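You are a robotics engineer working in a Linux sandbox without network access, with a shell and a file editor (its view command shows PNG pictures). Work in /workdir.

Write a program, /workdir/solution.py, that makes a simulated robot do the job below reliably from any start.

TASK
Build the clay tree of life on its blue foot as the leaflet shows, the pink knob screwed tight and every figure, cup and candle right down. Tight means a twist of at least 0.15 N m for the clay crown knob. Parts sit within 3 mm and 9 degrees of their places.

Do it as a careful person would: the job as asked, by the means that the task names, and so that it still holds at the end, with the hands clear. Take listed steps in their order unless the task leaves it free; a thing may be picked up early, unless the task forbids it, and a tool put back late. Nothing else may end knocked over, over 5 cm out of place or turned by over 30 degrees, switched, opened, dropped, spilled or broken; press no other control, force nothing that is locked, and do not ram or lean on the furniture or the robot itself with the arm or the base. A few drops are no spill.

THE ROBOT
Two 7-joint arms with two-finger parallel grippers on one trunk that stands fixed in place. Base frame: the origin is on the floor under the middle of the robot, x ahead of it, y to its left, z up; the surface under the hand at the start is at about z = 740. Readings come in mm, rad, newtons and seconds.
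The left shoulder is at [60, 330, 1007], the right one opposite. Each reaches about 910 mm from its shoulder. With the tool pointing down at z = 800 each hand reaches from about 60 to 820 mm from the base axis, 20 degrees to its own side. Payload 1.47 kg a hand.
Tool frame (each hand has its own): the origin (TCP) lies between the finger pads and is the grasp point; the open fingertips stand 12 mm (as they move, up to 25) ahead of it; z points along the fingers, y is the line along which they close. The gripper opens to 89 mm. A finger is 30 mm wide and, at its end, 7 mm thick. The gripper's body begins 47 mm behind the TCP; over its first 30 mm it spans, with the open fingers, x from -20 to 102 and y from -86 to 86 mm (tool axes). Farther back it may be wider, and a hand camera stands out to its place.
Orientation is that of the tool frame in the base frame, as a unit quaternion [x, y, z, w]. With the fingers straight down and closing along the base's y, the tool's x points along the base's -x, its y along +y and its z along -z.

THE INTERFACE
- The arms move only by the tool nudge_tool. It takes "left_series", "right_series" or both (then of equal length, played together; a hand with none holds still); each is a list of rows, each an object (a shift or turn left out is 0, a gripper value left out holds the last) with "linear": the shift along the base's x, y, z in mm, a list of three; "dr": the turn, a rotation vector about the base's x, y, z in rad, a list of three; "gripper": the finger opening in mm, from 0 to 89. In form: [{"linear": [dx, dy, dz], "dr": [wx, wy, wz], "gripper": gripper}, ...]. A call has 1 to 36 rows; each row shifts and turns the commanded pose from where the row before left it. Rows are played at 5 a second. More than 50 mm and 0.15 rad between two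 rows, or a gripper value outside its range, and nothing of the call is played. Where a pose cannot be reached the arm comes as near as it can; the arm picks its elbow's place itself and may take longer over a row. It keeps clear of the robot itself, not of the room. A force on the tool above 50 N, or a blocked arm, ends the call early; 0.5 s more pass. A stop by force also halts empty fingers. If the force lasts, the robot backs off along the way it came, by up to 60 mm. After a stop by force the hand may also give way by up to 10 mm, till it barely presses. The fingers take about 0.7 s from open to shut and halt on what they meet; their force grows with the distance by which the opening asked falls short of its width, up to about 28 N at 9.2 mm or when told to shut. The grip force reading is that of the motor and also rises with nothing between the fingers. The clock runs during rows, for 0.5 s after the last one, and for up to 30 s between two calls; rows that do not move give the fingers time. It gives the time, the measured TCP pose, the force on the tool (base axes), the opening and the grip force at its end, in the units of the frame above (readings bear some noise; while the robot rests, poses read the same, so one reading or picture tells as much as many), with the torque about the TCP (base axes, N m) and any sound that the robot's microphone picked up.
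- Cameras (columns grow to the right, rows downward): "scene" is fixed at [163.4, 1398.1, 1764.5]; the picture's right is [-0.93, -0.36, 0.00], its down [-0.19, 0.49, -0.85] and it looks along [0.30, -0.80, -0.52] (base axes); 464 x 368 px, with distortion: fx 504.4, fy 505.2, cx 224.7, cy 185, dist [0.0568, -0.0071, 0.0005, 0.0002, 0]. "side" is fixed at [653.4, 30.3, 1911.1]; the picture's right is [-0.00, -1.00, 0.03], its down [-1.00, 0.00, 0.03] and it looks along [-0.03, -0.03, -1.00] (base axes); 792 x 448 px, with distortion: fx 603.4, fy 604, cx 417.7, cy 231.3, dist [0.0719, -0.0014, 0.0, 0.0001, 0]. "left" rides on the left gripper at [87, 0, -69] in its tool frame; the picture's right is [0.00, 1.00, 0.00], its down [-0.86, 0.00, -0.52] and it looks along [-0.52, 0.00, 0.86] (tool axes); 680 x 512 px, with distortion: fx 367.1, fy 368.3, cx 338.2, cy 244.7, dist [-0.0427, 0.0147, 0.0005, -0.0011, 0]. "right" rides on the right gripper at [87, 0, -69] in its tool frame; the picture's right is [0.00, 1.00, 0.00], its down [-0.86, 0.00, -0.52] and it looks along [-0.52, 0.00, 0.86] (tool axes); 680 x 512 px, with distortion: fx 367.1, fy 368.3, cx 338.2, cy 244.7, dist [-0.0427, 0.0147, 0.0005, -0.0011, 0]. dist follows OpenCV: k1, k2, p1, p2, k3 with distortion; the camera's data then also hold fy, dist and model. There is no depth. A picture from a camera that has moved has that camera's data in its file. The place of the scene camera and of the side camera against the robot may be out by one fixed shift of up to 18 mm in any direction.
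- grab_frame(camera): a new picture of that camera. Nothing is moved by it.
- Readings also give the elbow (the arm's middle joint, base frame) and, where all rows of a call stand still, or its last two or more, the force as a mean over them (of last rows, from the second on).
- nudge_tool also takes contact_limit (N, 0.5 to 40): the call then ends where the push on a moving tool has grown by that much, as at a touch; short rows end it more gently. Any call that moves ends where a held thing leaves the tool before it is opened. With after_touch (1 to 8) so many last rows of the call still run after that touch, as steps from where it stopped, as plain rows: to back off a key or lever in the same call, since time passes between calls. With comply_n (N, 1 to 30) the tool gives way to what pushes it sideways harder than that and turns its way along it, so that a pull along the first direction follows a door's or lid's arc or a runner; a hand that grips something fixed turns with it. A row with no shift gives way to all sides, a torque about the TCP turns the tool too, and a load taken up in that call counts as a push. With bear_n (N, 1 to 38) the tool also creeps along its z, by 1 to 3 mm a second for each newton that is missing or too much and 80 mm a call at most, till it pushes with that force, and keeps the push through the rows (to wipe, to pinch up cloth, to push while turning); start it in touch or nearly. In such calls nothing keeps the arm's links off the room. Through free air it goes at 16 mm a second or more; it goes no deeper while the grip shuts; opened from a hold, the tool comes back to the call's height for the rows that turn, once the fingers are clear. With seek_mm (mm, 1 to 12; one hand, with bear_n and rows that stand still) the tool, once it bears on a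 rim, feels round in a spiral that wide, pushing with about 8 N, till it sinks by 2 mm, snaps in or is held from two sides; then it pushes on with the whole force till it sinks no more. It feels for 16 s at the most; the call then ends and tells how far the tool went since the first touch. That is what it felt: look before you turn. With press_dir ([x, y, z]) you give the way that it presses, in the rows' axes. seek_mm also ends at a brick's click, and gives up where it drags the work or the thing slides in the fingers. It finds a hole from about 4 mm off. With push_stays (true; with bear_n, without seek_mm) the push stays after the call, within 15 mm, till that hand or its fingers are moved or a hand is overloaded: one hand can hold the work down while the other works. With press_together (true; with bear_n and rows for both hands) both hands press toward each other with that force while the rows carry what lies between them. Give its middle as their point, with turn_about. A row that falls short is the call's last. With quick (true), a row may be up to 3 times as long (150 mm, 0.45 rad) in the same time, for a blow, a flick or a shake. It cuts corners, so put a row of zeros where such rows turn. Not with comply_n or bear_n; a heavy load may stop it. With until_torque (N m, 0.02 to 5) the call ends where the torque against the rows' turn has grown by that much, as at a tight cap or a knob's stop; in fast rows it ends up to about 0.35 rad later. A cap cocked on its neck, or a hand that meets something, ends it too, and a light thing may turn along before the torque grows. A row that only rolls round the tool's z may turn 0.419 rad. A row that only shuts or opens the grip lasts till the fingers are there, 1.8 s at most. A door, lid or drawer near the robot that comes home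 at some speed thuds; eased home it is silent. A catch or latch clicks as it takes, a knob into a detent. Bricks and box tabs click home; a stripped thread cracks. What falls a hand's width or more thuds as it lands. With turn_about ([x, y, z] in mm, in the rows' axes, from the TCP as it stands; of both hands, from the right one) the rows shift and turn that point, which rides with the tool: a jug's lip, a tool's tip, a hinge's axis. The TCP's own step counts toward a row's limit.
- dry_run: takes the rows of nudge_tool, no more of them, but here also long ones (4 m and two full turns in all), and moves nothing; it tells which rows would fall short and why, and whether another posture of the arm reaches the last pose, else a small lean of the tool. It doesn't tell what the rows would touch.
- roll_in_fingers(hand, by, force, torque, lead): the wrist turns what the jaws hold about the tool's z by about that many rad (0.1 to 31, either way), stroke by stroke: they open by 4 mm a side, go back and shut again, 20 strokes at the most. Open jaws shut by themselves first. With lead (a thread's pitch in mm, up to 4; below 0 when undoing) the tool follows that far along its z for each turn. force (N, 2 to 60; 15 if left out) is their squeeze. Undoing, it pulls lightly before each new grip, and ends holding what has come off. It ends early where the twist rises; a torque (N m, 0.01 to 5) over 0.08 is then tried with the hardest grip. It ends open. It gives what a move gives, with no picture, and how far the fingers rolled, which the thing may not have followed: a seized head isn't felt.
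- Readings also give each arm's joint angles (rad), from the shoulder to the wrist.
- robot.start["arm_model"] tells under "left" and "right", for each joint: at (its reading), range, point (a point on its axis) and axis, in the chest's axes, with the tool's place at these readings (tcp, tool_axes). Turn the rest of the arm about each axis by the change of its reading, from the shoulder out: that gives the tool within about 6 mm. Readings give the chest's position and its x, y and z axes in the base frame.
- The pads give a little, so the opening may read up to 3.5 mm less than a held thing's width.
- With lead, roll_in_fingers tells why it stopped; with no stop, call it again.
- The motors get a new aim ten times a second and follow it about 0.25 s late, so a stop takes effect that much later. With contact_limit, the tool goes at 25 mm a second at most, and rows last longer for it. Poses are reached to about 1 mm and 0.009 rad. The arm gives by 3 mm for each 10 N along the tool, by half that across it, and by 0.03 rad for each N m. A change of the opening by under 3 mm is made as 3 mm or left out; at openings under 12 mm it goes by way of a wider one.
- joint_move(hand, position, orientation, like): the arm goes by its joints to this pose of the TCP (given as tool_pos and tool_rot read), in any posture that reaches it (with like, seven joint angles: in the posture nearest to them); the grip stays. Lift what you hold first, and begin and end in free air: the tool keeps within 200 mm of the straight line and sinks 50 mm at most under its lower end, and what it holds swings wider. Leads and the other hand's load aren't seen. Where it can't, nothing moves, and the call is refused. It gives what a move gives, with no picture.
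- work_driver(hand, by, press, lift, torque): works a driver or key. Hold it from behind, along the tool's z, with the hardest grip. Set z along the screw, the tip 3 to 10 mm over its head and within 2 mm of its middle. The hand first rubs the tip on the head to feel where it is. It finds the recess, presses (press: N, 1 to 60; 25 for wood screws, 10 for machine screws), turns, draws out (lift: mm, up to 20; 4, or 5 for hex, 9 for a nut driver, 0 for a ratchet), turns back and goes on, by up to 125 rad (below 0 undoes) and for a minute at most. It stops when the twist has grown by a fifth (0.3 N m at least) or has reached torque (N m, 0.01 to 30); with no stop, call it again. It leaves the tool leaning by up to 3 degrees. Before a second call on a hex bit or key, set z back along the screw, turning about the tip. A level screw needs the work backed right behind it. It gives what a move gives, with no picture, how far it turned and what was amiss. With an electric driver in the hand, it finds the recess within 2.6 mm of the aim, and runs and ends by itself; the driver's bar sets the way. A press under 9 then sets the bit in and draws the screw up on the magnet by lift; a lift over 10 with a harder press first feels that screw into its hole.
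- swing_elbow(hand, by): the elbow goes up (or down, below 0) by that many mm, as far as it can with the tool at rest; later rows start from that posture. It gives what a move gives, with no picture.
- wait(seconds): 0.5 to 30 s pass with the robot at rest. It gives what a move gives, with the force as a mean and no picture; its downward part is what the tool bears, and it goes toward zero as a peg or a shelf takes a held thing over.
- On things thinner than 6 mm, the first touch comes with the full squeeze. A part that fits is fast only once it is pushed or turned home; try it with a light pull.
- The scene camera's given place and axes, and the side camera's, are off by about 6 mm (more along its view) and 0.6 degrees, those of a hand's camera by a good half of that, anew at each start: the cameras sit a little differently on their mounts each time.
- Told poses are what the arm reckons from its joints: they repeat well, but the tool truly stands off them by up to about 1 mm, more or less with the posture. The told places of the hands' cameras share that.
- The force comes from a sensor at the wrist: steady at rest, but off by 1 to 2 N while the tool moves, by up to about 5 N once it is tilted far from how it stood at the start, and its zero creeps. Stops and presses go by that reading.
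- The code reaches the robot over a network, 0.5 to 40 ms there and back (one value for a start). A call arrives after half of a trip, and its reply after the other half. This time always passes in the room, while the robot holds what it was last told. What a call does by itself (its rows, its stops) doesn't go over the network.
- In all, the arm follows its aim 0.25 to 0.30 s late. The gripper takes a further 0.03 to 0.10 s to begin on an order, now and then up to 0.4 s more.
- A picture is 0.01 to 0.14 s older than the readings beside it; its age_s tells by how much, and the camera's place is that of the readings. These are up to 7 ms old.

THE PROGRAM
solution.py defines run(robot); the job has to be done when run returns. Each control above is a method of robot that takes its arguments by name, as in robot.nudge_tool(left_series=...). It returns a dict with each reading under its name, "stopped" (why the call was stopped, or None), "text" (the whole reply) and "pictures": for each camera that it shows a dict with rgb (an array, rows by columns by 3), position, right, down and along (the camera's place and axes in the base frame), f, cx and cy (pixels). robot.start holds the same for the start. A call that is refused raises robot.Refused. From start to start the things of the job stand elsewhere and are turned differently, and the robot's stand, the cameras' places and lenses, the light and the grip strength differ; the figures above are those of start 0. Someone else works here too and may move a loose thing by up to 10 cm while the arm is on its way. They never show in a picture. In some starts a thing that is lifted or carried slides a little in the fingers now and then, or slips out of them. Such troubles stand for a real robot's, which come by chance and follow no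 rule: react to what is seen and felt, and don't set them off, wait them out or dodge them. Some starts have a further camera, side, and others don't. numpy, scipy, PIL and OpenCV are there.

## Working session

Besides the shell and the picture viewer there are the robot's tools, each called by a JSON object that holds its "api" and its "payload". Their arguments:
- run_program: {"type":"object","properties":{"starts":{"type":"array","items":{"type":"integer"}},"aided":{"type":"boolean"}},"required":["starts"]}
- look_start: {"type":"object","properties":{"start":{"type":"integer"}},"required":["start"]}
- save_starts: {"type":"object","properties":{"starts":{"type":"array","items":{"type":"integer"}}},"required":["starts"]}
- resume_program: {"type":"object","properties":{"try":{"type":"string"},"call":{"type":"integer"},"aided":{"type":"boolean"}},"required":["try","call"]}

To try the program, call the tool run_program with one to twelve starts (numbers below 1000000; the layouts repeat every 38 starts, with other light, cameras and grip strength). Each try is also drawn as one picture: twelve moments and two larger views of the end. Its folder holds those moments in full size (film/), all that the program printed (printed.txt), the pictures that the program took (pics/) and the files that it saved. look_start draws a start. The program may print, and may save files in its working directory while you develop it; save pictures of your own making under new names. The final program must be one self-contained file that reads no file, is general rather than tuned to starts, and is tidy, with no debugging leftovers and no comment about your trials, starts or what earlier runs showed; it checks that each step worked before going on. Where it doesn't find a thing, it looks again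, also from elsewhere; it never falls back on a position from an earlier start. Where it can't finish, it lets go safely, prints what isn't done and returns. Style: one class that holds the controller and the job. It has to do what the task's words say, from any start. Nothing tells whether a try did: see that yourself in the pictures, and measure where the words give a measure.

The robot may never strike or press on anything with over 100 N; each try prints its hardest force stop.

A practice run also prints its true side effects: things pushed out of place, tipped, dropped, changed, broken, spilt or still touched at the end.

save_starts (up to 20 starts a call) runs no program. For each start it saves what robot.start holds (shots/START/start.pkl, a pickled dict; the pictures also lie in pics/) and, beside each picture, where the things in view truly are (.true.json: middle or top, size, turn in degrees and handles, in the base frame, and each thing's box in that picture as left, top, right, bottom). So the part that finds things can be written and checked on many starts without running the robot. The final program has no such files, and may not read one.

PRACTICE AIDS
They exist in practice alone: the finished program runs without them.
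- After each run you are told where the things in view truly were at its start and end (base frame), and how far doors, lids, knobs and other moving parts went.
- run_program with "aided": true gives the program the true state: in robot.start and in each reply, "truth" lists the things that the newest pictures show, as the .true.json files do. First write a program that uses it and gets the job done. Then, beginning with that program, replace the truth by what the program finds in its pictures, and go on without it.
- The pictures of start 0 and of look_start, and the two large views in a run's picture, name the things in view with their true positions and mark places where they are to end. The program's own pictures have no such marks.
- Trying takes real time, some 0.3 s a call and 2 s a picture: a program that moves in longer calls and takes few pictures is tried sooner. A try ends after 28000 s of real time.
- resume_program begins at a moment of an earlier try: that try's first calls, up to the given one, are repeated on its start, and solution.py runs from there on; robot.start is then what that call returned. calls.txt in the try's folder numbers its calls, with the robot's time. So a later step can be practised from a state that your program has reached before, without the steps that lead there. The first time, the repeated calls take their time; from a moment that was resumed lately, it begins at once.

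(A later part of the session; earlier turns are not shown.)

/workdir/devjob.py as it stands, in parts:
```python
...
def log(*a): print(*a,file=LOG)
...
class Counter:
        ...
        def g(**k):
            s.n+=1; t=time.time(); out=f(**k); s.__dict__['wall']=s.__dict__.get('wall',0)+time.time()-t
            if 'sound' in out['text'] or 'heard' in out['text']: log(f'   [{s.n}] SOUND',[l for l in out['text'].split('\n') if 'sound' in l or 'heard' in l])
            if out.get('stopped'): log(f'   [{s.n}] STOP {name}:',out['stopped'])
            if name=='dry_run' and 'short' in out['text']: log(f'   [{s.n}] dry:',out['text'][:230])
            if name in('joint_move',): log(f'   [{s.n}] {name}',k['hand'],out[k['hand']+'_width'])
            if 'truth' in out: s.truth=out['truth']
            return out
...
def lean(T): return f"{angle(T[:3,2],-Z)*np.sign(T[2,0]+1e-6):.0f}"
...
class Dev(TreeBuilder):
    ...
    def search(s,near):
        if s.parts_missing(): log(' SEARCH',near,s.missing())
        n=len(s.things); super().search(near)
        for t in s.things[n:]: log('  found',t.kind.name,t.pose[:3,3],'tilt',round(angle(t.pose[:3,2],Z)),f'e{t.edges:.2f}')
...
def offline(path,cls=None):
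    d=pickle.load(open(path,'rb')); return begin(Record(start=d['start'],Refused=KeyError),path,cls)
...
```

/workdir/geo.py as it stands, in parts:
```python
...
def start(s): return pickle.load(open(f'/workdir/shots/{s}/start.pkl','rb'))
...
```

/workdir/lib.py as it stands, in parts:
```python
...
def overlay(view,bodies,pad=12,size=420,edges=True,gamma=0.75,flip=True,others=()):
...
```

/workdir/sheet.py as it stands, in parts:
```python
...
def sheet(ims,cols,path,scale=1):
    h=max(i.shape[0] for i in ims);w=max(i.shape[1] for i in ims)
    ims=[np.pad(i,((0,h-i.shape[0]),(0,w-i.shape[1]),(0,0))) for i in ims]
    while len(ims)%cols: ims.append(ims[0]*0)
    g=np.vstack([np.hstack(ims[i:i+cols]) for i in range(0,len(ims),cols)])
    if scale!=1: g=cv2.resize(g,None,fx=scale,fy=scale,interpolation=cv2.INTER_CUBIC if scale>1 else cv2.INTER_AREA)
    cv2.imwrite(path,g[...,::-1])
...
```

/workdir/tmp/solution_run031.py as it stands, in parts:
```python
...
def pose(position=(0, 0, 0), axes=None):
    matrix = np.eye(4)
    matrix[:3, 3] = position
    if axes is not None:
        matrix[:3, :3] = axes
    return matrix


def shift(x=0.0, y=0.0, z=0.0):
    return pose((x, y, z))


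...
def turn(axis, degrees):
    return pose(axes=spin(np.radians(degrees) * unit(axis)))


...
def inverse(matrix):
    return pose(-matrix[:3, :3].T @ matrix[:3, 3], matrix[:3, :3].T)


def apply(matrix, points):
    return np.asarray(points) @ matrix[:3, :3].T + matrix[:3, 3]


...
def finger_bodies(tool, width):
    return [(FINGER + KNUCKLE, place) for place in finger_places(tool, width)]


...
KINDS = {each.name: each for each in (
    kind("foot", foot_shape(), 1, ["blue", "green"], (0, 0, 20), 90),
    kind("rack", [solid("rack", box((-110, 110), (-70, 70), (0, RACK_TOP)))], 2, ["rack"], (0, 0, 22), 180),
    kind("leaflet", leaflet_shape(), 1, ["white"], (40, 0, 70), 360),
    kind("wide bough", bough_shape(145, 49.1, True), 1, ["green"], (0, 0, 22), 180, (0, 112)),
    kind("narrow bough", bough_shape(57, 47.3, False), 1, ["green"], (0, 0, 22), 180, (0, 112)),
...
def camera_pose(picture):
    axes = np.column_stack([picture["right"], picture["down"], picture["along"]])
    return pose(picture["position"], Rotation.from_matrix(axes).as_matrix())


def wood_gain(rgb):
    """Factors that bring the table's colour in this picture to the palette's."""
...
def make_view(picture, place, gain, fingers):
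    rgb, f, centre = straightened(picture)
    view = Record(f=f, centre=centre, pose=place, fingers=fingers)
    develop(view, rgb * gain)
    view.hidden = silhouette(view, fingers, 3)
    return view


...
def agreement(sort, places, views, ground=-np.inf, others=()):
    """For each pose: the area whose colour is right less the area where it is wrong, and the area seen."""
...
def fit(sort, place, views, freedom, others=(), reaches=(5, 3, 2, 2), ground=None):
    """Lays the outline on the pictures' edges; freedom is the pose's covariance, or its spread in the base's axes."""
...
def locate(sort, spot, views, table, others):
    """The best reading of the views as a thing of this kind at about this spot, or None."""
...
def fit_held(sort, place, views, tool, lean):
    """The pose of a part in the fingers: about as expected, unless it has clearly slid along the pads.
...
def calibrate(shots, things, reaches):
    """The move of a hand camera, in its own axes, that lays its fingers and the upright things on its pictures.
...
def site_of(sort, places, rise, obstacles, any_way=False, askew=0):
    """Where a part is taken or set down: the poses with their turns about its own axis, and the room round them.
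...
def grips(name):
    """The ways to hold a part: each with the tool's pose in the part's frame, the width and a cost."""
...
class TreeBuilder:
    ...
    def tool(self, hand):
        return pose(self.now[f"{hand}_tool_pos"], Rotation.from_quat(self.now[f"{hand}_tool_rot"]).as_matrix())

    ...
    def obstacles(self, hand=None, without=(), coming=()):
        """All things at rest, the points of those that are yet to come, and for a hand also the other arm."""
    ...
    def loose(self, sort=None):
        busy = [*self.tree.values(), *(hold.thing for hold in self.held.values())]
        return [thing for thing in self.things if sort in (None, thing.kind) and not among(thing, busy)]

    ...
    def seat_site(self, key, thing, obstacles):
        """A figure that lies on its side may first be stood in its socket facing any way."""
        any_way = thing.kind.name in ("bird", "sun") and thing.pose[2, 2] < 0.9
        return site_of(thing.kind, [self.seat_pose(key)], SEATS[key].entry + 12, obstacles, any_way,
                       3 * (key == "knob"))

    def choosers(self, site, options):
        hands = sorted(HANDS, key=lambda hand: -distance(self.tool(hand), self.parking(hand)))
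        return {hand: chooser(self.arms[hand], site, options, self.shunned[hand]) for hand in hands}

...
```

```bash
cd /workdir && cat > t47.py <<'EOF'
from devjob import *
import json
from PIL import Image
run='runs/031_start91'; hand='left'
def load(n):
    f=glob.glob(f'{run}/pics/{n:03d}_{hand}.json')[0]; j=json.load(open(f)); j['rgb']=np.array(Image.open(f[:-4]+'png').convert('RGB')); return j
s0=pickle.load(open('shots/15/start.pkl','rb'))
j0=json.load(open(f'shots/15/pics/000_{hand}.json')) if os.path.exists(f'shots/15/pics/000_{hand}.json') else None
p0=s0['pictures'][hand]; T0=pose(s0[hand+'_tool_pos'],Rotation.from_quat(s0[hand+'_tool_rot']).as_matrix())
CT=inverse(camera_pose(p0))@T0
gain=np.median([wood_gain(np.float32(load(n)['rgb'])) for n in (5,8,12,15,19,22)],0)
def view(n,w,mount=np.eye(4)):
    j=load(n); C=camera_pose(j); T=C@CT; return make_view(j,C@mount,gain,finger_bodies(T,w)),T
mount,_=calibrate([view(22,88.7)[0],view(26,35)[0]],[],(22,14,8,4,3,2,2))
k=KINDS['narrow bough']
V=[view(n,88.7,mount)[0] for n in (565,569)]
table=Record(height=740.)
f=locate(k,np.array([384,391.]),V,table,[]); print(f.pose.round(2),f.edges)
v,T=view(574,57,mount); print(T.round(2))
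G=shift(z=-45)@T; part=inverse(G)@f.pose; print('part in tool',part.round(2))
ims=[]
v,T=view(583,17,mount); print(T.round(2))
ims.append(overlay(v,[(k.solids,T@part)],pad=60,size=500))
h=fit_held(k,T@part,[v],T,.8); print('held',h.edges,h.colour,(inverse(T)@h.pose).round(2))
ims.append(overlay(v,[(k.solids,h.pose)],pad=60,size=500))
best=[]
for yaw in range(-40,41,5):
  for dx in range(-21,22,3):
    for s in (1,-1):
      P=T@shift(dx)@part@shift(57*s)@turn(Z,yaw)@shift(-57*s); g,a=agreement(k,[P],[v]); best.append((g[0]/np.sum((apply(P,k.centre)-v.pose[:3,3])**2),yaw,dx,s,P))
best.sort(key=lambda b:-b[0]); print([b[1:4] for b in best[:5]])
h=fit(k,best[0][4],[v],(3,3,3,5,5,5),reaches=(12,9,6,4,3,2)); print(h.edges,h.colour,(inverse(T)@h.pose).round(2))
ims.append(overlay(v,[(k.solids,h.pose)],pad=60,size=500))
sheet(ims,3,'tmp/a.png')
EOF
python3 t47.py
```

```text
[[  0.4  -0.9  -0.  384.2]
 [  0.9   0.4  -0.  391.1]
 [  0.   -0.    1.  740. ]
 [  0.    0.    0.    1. ]] 0.8773181169757489
[[  0.4   0.9   0.  404.4]
 [  0.9  -0.4  -0.  437. ]
 [  0.    0.   -1.  812.5]
 [  0.    0.    0.    1. ]]
part in tool [[  1.    0.    0.  -50.2]
 [  0.   -1.    0.   -1. ]
 [  0.   -0.   -1.   27.4]
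 [  0.    0.    0.    1. ]]
[[  0.    1.    0.  550.3]
 [  1.   -0.    0.  100.4]
 [  0.    0.   -1.  974.4]
 [  0.    0.    0.    1. ]]
held 0.07142857142857142 -0.41922731602445557 [[  1.   -0.    0.  -49.3]
 [ -0.   -1.    0.   -1.1]
 [  0.   -0.   -1.   29.2]
 [  0.    0.    0.    1. ]]
[(30, 9, 1), (30, 6, 1), (30, 3, 1), (-20, 3, 1), (-15, 6, 1)]
0.1574468085106383 -0.3074028248689613 [[  0.9  -0.5   0.  -35.1]
 [ -0.5  -0.9  -0.1  29.4]
 [  0.1   0.1  -1.   27.7]
 [  0.    0.    0.    1. ]]
```

View /workdir/tmp/a.png

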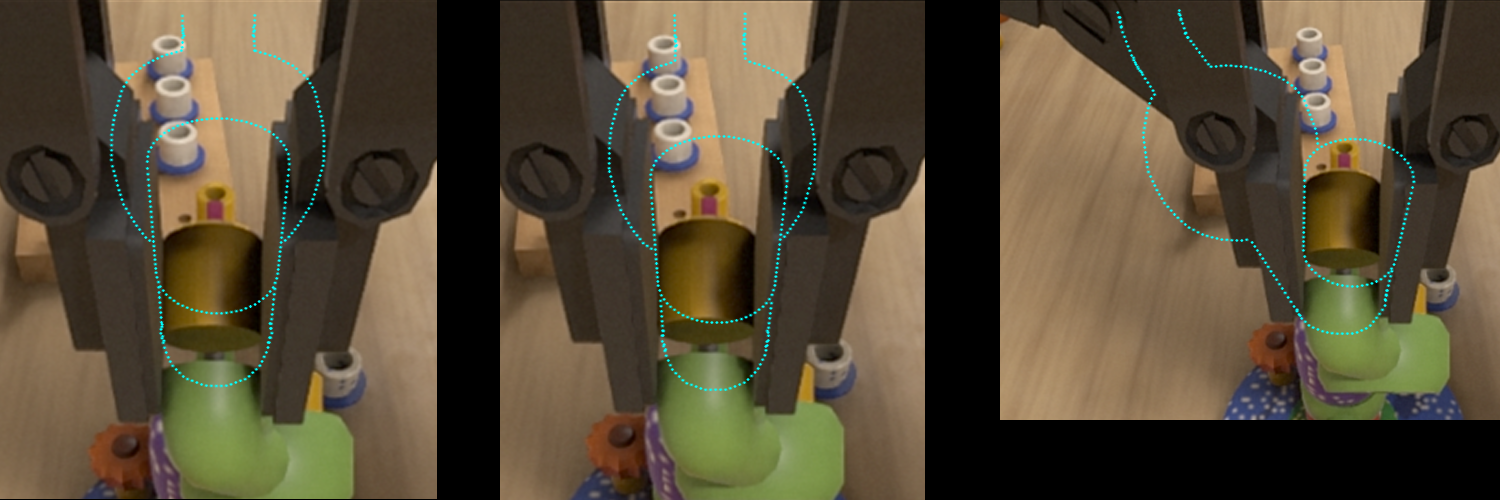

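```bash
cd /workdir && for f in runs/0{24,25,28,30}_*/log.txt; do awk -v r=$f '/^== /{s=$0} /^ plan /{ if (s ~ /narrow bough|wide bough/) {split(s,a," "); print a[8], $2,$3,$5,$6,$8,$9,$10}}' $f; done | sort | awk '{printf "%s | ", $0; if (NR%3==0) print ""}' | cut -c1-200; cat > t48.py <<'EOF'
from devjob import *
for n in ('narrow bough','wide bough'):
    G=grips(n)
    for w in sorted({g.width for g in G}):
        gs=sorted([g for g in G if g.width==w],key=lambda g:g.cost)
        print(n,w,len(gs),[(lean(g.tool),g.tool[:3,3].round().tolist(),round(g.cost,2)) for g in gs[:40:5]], sorted({int(lean(g.tool)) for g in gs}))
EOF
python3 t48.py
```

```text
narrow left w18 -0/8 o56 -0/10 c0.7  | narrow left w18 -0/8 o56 -0/9 c0.4  | narrow left w18 -0/8 o56 0/10 c0.7  | 
narrow left w18 -0/9 o56 -0/10 c0.7  | narrow left w18 -0/9 o56 -0/10 c0.7  | narrow left w18 -0/9 o56 -0/10 c1.0  | 
narrow left w18 -0/9 o56 0/10 c0.7  | narrow left w18 -0/9 o56 0/10 c0.7  | narrow left w18 -0/9 o56 0/10 c0.7  | 
narrow left w18 0/8 o56 -0/10 c1.0  | narrow left w18 0/8 o56 -0/10 c1.7  | narrow left w18 0/8 o56 0/10 c0.6  | 
narrow left w18 0/8 o56 0/10 c0.8  | narrow left w18 0/9 o56 -0/10 c0.7  | narrow left w18 0/9 o56 0/10 c0.7  | 
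narrow left w18 0/9 o56 0/10 c0.7  | narrow left w18 0/9 o56 0/10 c0.7  | narrow left w45 20/9 o57 20/5 c2.3  | 
narrow left w45 20/9 o57 20/5 c2.3  | narrow right w18 -0/8 o56 -0/10 c0.6  | narrow right w18 -0/8 o56 -0/10 c0.7  | 
narrow right w18 -0/8 o56 -0/10 c1.6  | narrow right w18 -0/9 o56 -0/10 c0.7  | narrow right w18 -0/9 o56 -0/10 c0.7  | 
narrow right w18 -0/9 o56 -0/10 c0.7  | narrow right w18 -0/9 o56 -0/10 c0.9  | narrow right w18 -0/9 o56 -0/10 c1.0  | 
narrow right w18 0/7 o56 0/10 c2.0  | narrow right w18 0/8 o56 -0/10 c0.7  | narrow right w18 0/8 o56 0/10 c0.7  | 
narrow right w18 0/8 o56 0/10 c1.9  | wide left w14 20/10 o26 20/10 c0.4  | wide left w14 20/8 o26 20/10 c0.5  | 
wide left w15 -15/10 o46 -3/10 c4.4 REST | wide left w15 -15/10 o46 -3/10 c4.4 REST | wide left w17 -0/8 o56 -0/6 c0.8  | 
wide left w17 -0/9 o56 -0/5 c1.3  | wide left w17 -0/9 o56 -0/5 c1.5  | wide left w17 -0/9 o56 -0/7 c0.6  | 
wide left w17 -0/9 o56 -0/7 c0.7  | wide left w17 -0/9 o56 0/7 c0.7  | wide left w17 -10/6 o56 -10/6 c1.5  | 
wide left w17 -10/9 o56 -10/6 c1.5  | wide left w17 0/10 o56 -0/5 c1.3  | wide left w17 0/8 o56 -0/5 c1.3  | 
wide left w17 0/9 o56 -0/5 c1.2  | wide left w17 0/9 o56 -0/9 c1.7  | wide left w17 0/9 o56 0/5 c1.2  | 
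wide left w17 0/9 o56 0/5 c1.2  | wide left w17 0/9 o56 0/5 c1.2  | wide left w25 0/9 o47 0/9 c1.4  | 
wide left w25 0/9 o47 0/9 c1.4  | wide left w39 30/10 o62 30/10 c4.2 REST | wide left w40 -1/6 o52 -1/10 c2.7 REST | 
wide left w40 -1/6 o52 80/6 c6.3  | wide left w40 1/8 o52 -1/10 c2.8 REST | wide left w40 1/8 o52 80/10 c5.2  | 
wide left w40 10/6 o47 10/10 c4.3 REST | wide left w40 15/10 o70 26/9 c3.8 REST | wide left w40 15/10 o70 27/10 c3.6 REST | 
wide left w40 49/9 o52 -30/8 c5.5  | wide left w40 9/7 o47 10/10 c3.4 REST | wide left w42 -20/7 o49 -20/6 c1.8  | 
wide left w42 -20/8 o54 -20/5 c1.2  | wide left w47 0/8 o59 -1/10 c4.5 REST | wide left w49 -15/4 o56 11/10 c4.9 REST | 
wide left w49 -15/4 o56 12/7 c5.4 REST | wide left w49 0/10 o61 2/10 c3.8 REST | wide left w49 15/5 o56 14/9 c4.5 REST | 
wide left w57 -23/8 o64 70/5 c6.4  | wide left w57 -3/7 o64 -3/6 c3.9 REST | wide left w57 -3/8 o64 -3/6 c2.5 REST | 
wide left w57 -4/7 o64 -3/6 c2.5 REST | wide left w57 -44/6 o64 50/7 c4.9  | wide left w57 15/4 o64 16/9 c4.2 REST | 
wide left w57 15/8 o69 15/8 c3.0 REST | wide left w57 44/8 o69 -50/7 c3.9  | wide left w72 15/6 o81 15/7 c4.1 REST | 
wide left w72 30/7 o81 31/8 c4.1 REST | wide left w74 15/9 o86 15/8 c3.6 REST | wide right w14 -0/10 o26 -0/10 c0.0  | 
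wide right w14 -0/10 o26 -0/10 c0.0  | wide right w14 -0/10 o26 -0/10 c0.0  | wide right w14 -0/10 o26 0/10 c0.0  | 
wide right w14 -0/10 o26 0/10 c0.0  | wide right w14 -0/9 o26 0/10 c0.0  | wide right w14 -10/10 o26 -10/10 c0.1  | 
wide right w14 -10/8 o26 -10/10 c0.2  | wide right w14 -10/8 o26 -10/10 c0.2  | wide right w14 -10/8 o26 -10/10 c1.1  | 
wide right w14 -10/8 o26 -10/10 c1.1  | wide right w14 0/10 o26 -0/10 c0.0  | wide right w14 0/10 o26 -0/10 c0.0  | 
wide right w14 0/10 o26 -0/10 c0.0  | wide right w14 0/10 o26 -0/10 c0.0  | wide right w14 0/10 o26 -0/10 c0.0  | 
wide right w14 0/10 o26 0/10 c0.0  | wide right w14 0/10 o26 0/10 c0.0  | wide right w14 0/10 o26 0/10 c0.0  | 
wide right w14 0/10 o26 0/10 c0.0  | wide right w14 0/10 o26 0/10 c0.0  | wide right w14 0/10 o26 0/10 c0.0  | 
wide right w14 0/10 o26 0/10 c0.0  | wide right w14 0/10 o26 0/10 c0.0  | wide right w14 0/10 o26 0/10 c0.0  | 
wide right w14 0/10 o26 0/10 c0.0  | wide right w14 0/10 o26 0/10 c0.0  | wide right w14 0/10 o26 0/10 c0.0  | 
wide right w14 0/10 o26 0/10 c0.0  | wide right w14 0/10 o26 0/10 c0.0  | wide right w14 0/10 o26 0/10 c0.0  | 
wide right w14 0/10 o26 0/10 c0.0  | wide right w14 0/10 o26 0/10 c0.0 REST | wide right w14 0/10 o26 0/10 c0.0 REST | 
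wide right w14 0/7 o26 0/10 c0.2  | wide right w14 0/8 o26 -0/10 c0.1  | wide right w14 0/8 o26 -0/10 c0.1  | 
wide right w14 0/8 o26 -0/10 c0.1  | wide right w14 0/8 o26 -0/10 c0.1  | wide right w14 0/9 o26 -0/10 c0.0  | 
wide right w14 10/7 o26 10/10 c0.4  | wide right w17 -0/8 o56 -0/6 c0.9  | wide right w17 -0/8 o56 -0/7 c0.7  | 
wide right w17 -0/9 o56 -0/5 c1.3  | wide right w17 -0/9 o56 -0/5 c1.7  | wide right w17 -0/9 o56 -0/6 c0.7  | 
wide right w17 -0/9 o56 0/5 c1.2  | wide right w17 -0/9 o56 0/5 c1.2  | wide right w17 -0/9 o56 0/6 c0.8  | 
wide right w17 -10/9 o56 -10/7 c1.1  | wide right w17 0/7 o56 -0/5 c1.4  | wide right w17 0/8 o56 -0/5 c1.4  | 
wide right w17 0/8 o56 0/4 c1.4  | wide right w17 0/8 o56 0/5 c1.3  | wide right w17 0/9 o56 -0/5 c1.2  | 
wide right w17 0/9 o56 -0/5 c1.2  | wide right w17 0/9 o56 0/5 c1.2  | wide right w17 0/9 o56 0/5 c1.2  | 
wide right w17 0/9 o56 0/6 c1.2  | wide right w25 -0/9 o47 0/9 c0.7  | wide right w25 -0/9 o47 0/9 c0.7  | 
wide right w25 -0/9 o47 0/9 c0.7  | wide right w25 0/10 o47 -0/9 c1.0  | wide right w25 0/10 o47 -0/9 c1.0  | 
wide right w25 0/10 o47 0/10 c0.7  | wide right w25 0/10 o47 0/9 c0.7  | wide right w25 0/10 o47 0/9 c0.7  | 
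wide right w25 0/2 o32 0/9 c2.6  | wide right w25 0/2 o32 0/9 c2.6  | wide right w25 0/6 o42 0/9 c1.2  | 
wide right w25 0/6 o42 0/9 c1.2  | wide right w25 0/7 o42 -0/9 c0.9  | wide right w25 0/7 o47 0/9 c0.9  | 
wide right w25 0/8 o47 0/10 c0.8  | wide right w25 0/8 o47 0/10 c0.8  | wide right w25 0/8 o47 0/10 c0.8  | 
wide right w25 0/8 o47 0/9 c0.8  | wide right w25 0/8 o47 0/9 c0.8  | wide right w25 0/8 o47 0/9 c0.8  | 
wide right w25 0/8 o47 0/9 c0.9  | wide right w25 0/8 o47 0/9 c0.9  | wide right w25 0/8 o47 0/9 c0.9  | 
wide right w25 0/9 o47 -0/10 c0.7  | wide right w25 0/9 o47 -0/10 c0.7  | wide right w25 0/9 o47 -0/10 c0.7  | 
wide right w25 0/9 o47 -0/10 c0.7  | wide right w25 0/9 o47 -0/10 c0.7  | wide right w25 0/9 o47 -0/9 c0.7  | 
wide right w25 0/9 o47 -0/9 c0.7  | wide right w25 0/9 o47 -0/9 c0.7  | wide right w25 0/9 o47 0/10 c0.7  | 
wide right w25 0/9 o47 0/10 c0.7  | wide right w25 0/9 o47 0/10 c0.7  | wide right w25 0/9 o47 0/10 c0.7  | 
wide right w25 0/9 o47 0/10 c0.7  | wide right w25 0/9 o47 0/10 c0.7  | wide right w25 0/9 o47 0/10 c0.7  | 
wide right w25 0/9 o47 0/10 c0.7  | wide right w25 0/9 o47 0/10 c0.7  | wide right w25 0/9 o47 0/10 c0.7  | 
wide right w25 0/9 o47 0/10 c0.7  | wide right w25 0/9 o47 0/10 c0.7  | wide right w25 0/9 o47 0/10 c0.7  | 
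wide right w25 0/9 o47 0/10 c0.7  | wide right w25 0/9 o47 0/10 c0.7  | wide right w25 0/9 o47 0/10 c0.7  | 
wide right w25 0/9 o47 0/10 c0.7  | wide right w25 0/9 o47 0/10 c0.7  | wide right w25 0/9 o47 0/9 c0.7  | 
wide right w25 0/9 o47 0/9 c0.7  | wide right w25 0/9 o47 0/9 c0.7  | wide right w34 15/3 o41 6/7 c5.3 REST | 
wide right w34 15/5 o41 8/10 c4.4 REST | wide right w36 0/9 o48 -16/10 c4.3 REST | wide right w36 39/6 o43 -70/6 c5.5  | 
wide right w36 39/6 o43 -70/6 c5.5  | wide right w39 15/10 o65 30/10 c3.5 REST | wide right w39 15/10 o66 28/10 c3.4 REST | 
wide right w39 15/6 o56 8/10 c3.8 REST | wide right w40 -10/4 o47 70/6 c6.4  | wide right w40 1/7 o52 -80/10 c5.4  | 
wide right w40 1/9 o52 -80/10 c5.2  | wide right w40 50/7 o52 -30/7 c4.5  | wide right w40 50/8 o52 -30/7 c4.7  | 
wide right w40 65/6 o52 -30/9 c6.8  | wide right w42 20/10 o54 20/5 c1.1  | wide right w42 20/10 o54 20/5 c1.1  | 
wide right w42 20/8 o49 20/5 c1.3  | wide right w57 -6/4 o64 -7/9 c3.8 REST | wide right w57 -7/4 o64 -7/6 c3.7 REST | 
narrow bough 18 822 [('-150', [49.0, 0.0, -1.0], 0.3), ('-100', [57.0, 0.0, 9.0], 0.3), ('-50', [53.0, 0.0, 22.0], 0.3), ('0', [42.0, 0.0, 27.0], 0.3), ('0', [42.0, 0.0, 27.0], 0.3), ('50', [53.0, -0.0, 22.0], 0.3), ('100', [57.0, -0.0, 9.0], 0.3), ('150', [49.0, -0.0, -1.0], 0.3)] [-150, -140, -130, -120, -110, -100, -90, -80, -70, -60, -50, -40, -30, -20, -10, 0, 10, 20, 30, 40, 50, 60, 70, 80, 90, 100, 110, 120, 130, 140, 150]
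narrow bough 45 363 [('-150', [7.0, 0.0, 1.0], 0.0), ('-10', [2.0, 0.0, 25.0], 0.0), ('120', [-11.0, 0.0, 5.0], 0.0), ('-140', [5.0, 0.0, 6.0], 0.12), ('10', [-1.0, 0.0, 20.0], 0.12), ('150', [-4.0, 0.0, 5.0], 0.12), ('-150', [2.0, 0.0, 1.0], 0.16), ('-140', [11.0, 0.0, 6.0], 0.16)] [-150, -140, -130, -120, -110, -100, -40, -30, -20, -10, 0, 10, 20, 30, 40, 110, 120, 130, 140, 150]
wide bough 17 1138 [('-150', [52.0, 0.0, -1.0], 0.0), ('-30', [52.0, 0.0, 25.0], 0.0), ('20', [40.0, 0.0, 26.0], 0.0), ('-10', [42.0, 0.0, 27.0], 0.0), ('130', [56.0, -0.0, 2.0], 0.0), ('-130', [53.0, 0.0, 6.0], 0.12), ('10', [43.0, 0.0, 22.0], 0.12), ('-20', [42.0, 0.0, 21.0], 0.12)] [-150, -140, -130, -120, -110, -50, -40, -30, -20, -10, 0, 10, 20, 30, 40, 50, 120, 130, 140, 150]
wide bough 45 259 [('-150', [7.0, 0.0, 1.0], 0.5), ('0', [0.0, 0.0, 25.0], 0.5), ('150', [-7.0, 0.0, 1.0], 0.5), ('-10', [1.0, 0.0, 20.0], 0.62), ('150', [-4.0, 0.0, 5.0], 0.62), ('-150', [2.0, 0.0, 1.0], 0.66), ('-140', [11.0, 0.0, 6.0], 0.66), ('-130', [6.0, 0.0, 1.0], 0.66)] [-150, -140, -130, -30, -20, -10, 0, 10, 20, 30, 40, 50, 150]
```

```bash
cd /workdir && grep -n "narrow bough$" runs/030_start69/log.txt && cat > t48.py <<'EOF'
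from devjob import *
import re
run='runs/030_start69'
n=re.search(r'call (\d+) .* narrow bough\n',open(run+'/log.txt').read()).group(1)
b=offline(f'{run}/state{n}.pkl'); t=b.loose(KINDS['narrow bough'])[0]
ob=b.obstacles(without=[t]); G=[g for g in grips('narrow bough') if g.width==45 and abs(int(lean(g.tool)))<=10 and g.cost<.5]
for site,name in((b.seat_site('narrow bough',t,ob),'seat'),(site_of(t.kind,[t.pose],30,ob),'src')):
    c=b.choosers(site,G)
    for i,g in enumerate(G[:12]):
        u=c['left'].best(i); print(name,lean(g.tool),g.tool[:3,3].round(),round(g.cost,2),u and (round(u.cost,2),round(u.gap,1),u.opening))
EOF
python3 t48.py
```

```text
119:== m232 call 560 t758 cpu94 wall902 narrow bough
seat -10 [ 2.  0. 25.] 0.0 (np.float64(1.06), np.float32(4.0), 57)
seat -10 [ 1.  0. 20.] 0.12 (np.float64(1.52), np.float32(2.8), 57)
seat -10 [ 9.  0. 19.] 0.42 (np.float64(1.52), np.float32(2.8), 57)
seat -10 [-6.  0. 22.] 0.42 (np.float64(1.52), np.float32(2.8), 57)
seat -10 [10.  0. 25.] 0.34 (np.float64(0.95), np.float32(4.4), 57)
seat -10 [-5.  0. 28.] 0.34 (np.float64(0.93), np.float32(4.4), 57)
seat -10 [ 9.  0. 24.] 0.19 (np.float64(1.06), np.float32(4.0), 57)
seat -10 [-5.  0. 27.] 0.19 (np.float64(1.06), np.float32(4.0), 57)
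seat -10 [ 8.  0. 24.] 0.16 (np.float64(1.17), np.float32(3.7), 57)
seat -10 [-4.  0. 26.] 0.16 (np.float64(1.17), np.float32(3.7), 57)
seat -10 [ 7.  0. 23.] 0.16 (np.float64(1.22), np.float32(3.6), 57)
seat -10 [-3.  0. 24.] 0.16 (np.float64(1.22), np.float32(3.6), 57)
src -10 [ 2.  0. 25.] 0.0 None
src -10 [ 1.  0. 20.] 0.12 None
src -10 [ 9.  0. 19.] 0.42 None
src -10 [-6.  0. 22.] 0.42 None
src -10 [10.  0. 25.] 0.34 None
src -10 [-5.  0. 28.] 0.34 (np.float64(0.36), np.float64(6.7), 57)
src -10 [ 9.  0. 24.] 0.19 None
src -10 [-5.  0. 27.] 0.19 (np.float64(1.86), np.float64(2.0), 57)
src -10 [ 8.  0. 24.] 0.16 None
src -10 [-4.  0. 26.] 0.16 None
src -10 [ 7.  0. 23.] 0.16 None
src -10 [-3.  0. 24.] 0.16 None
```

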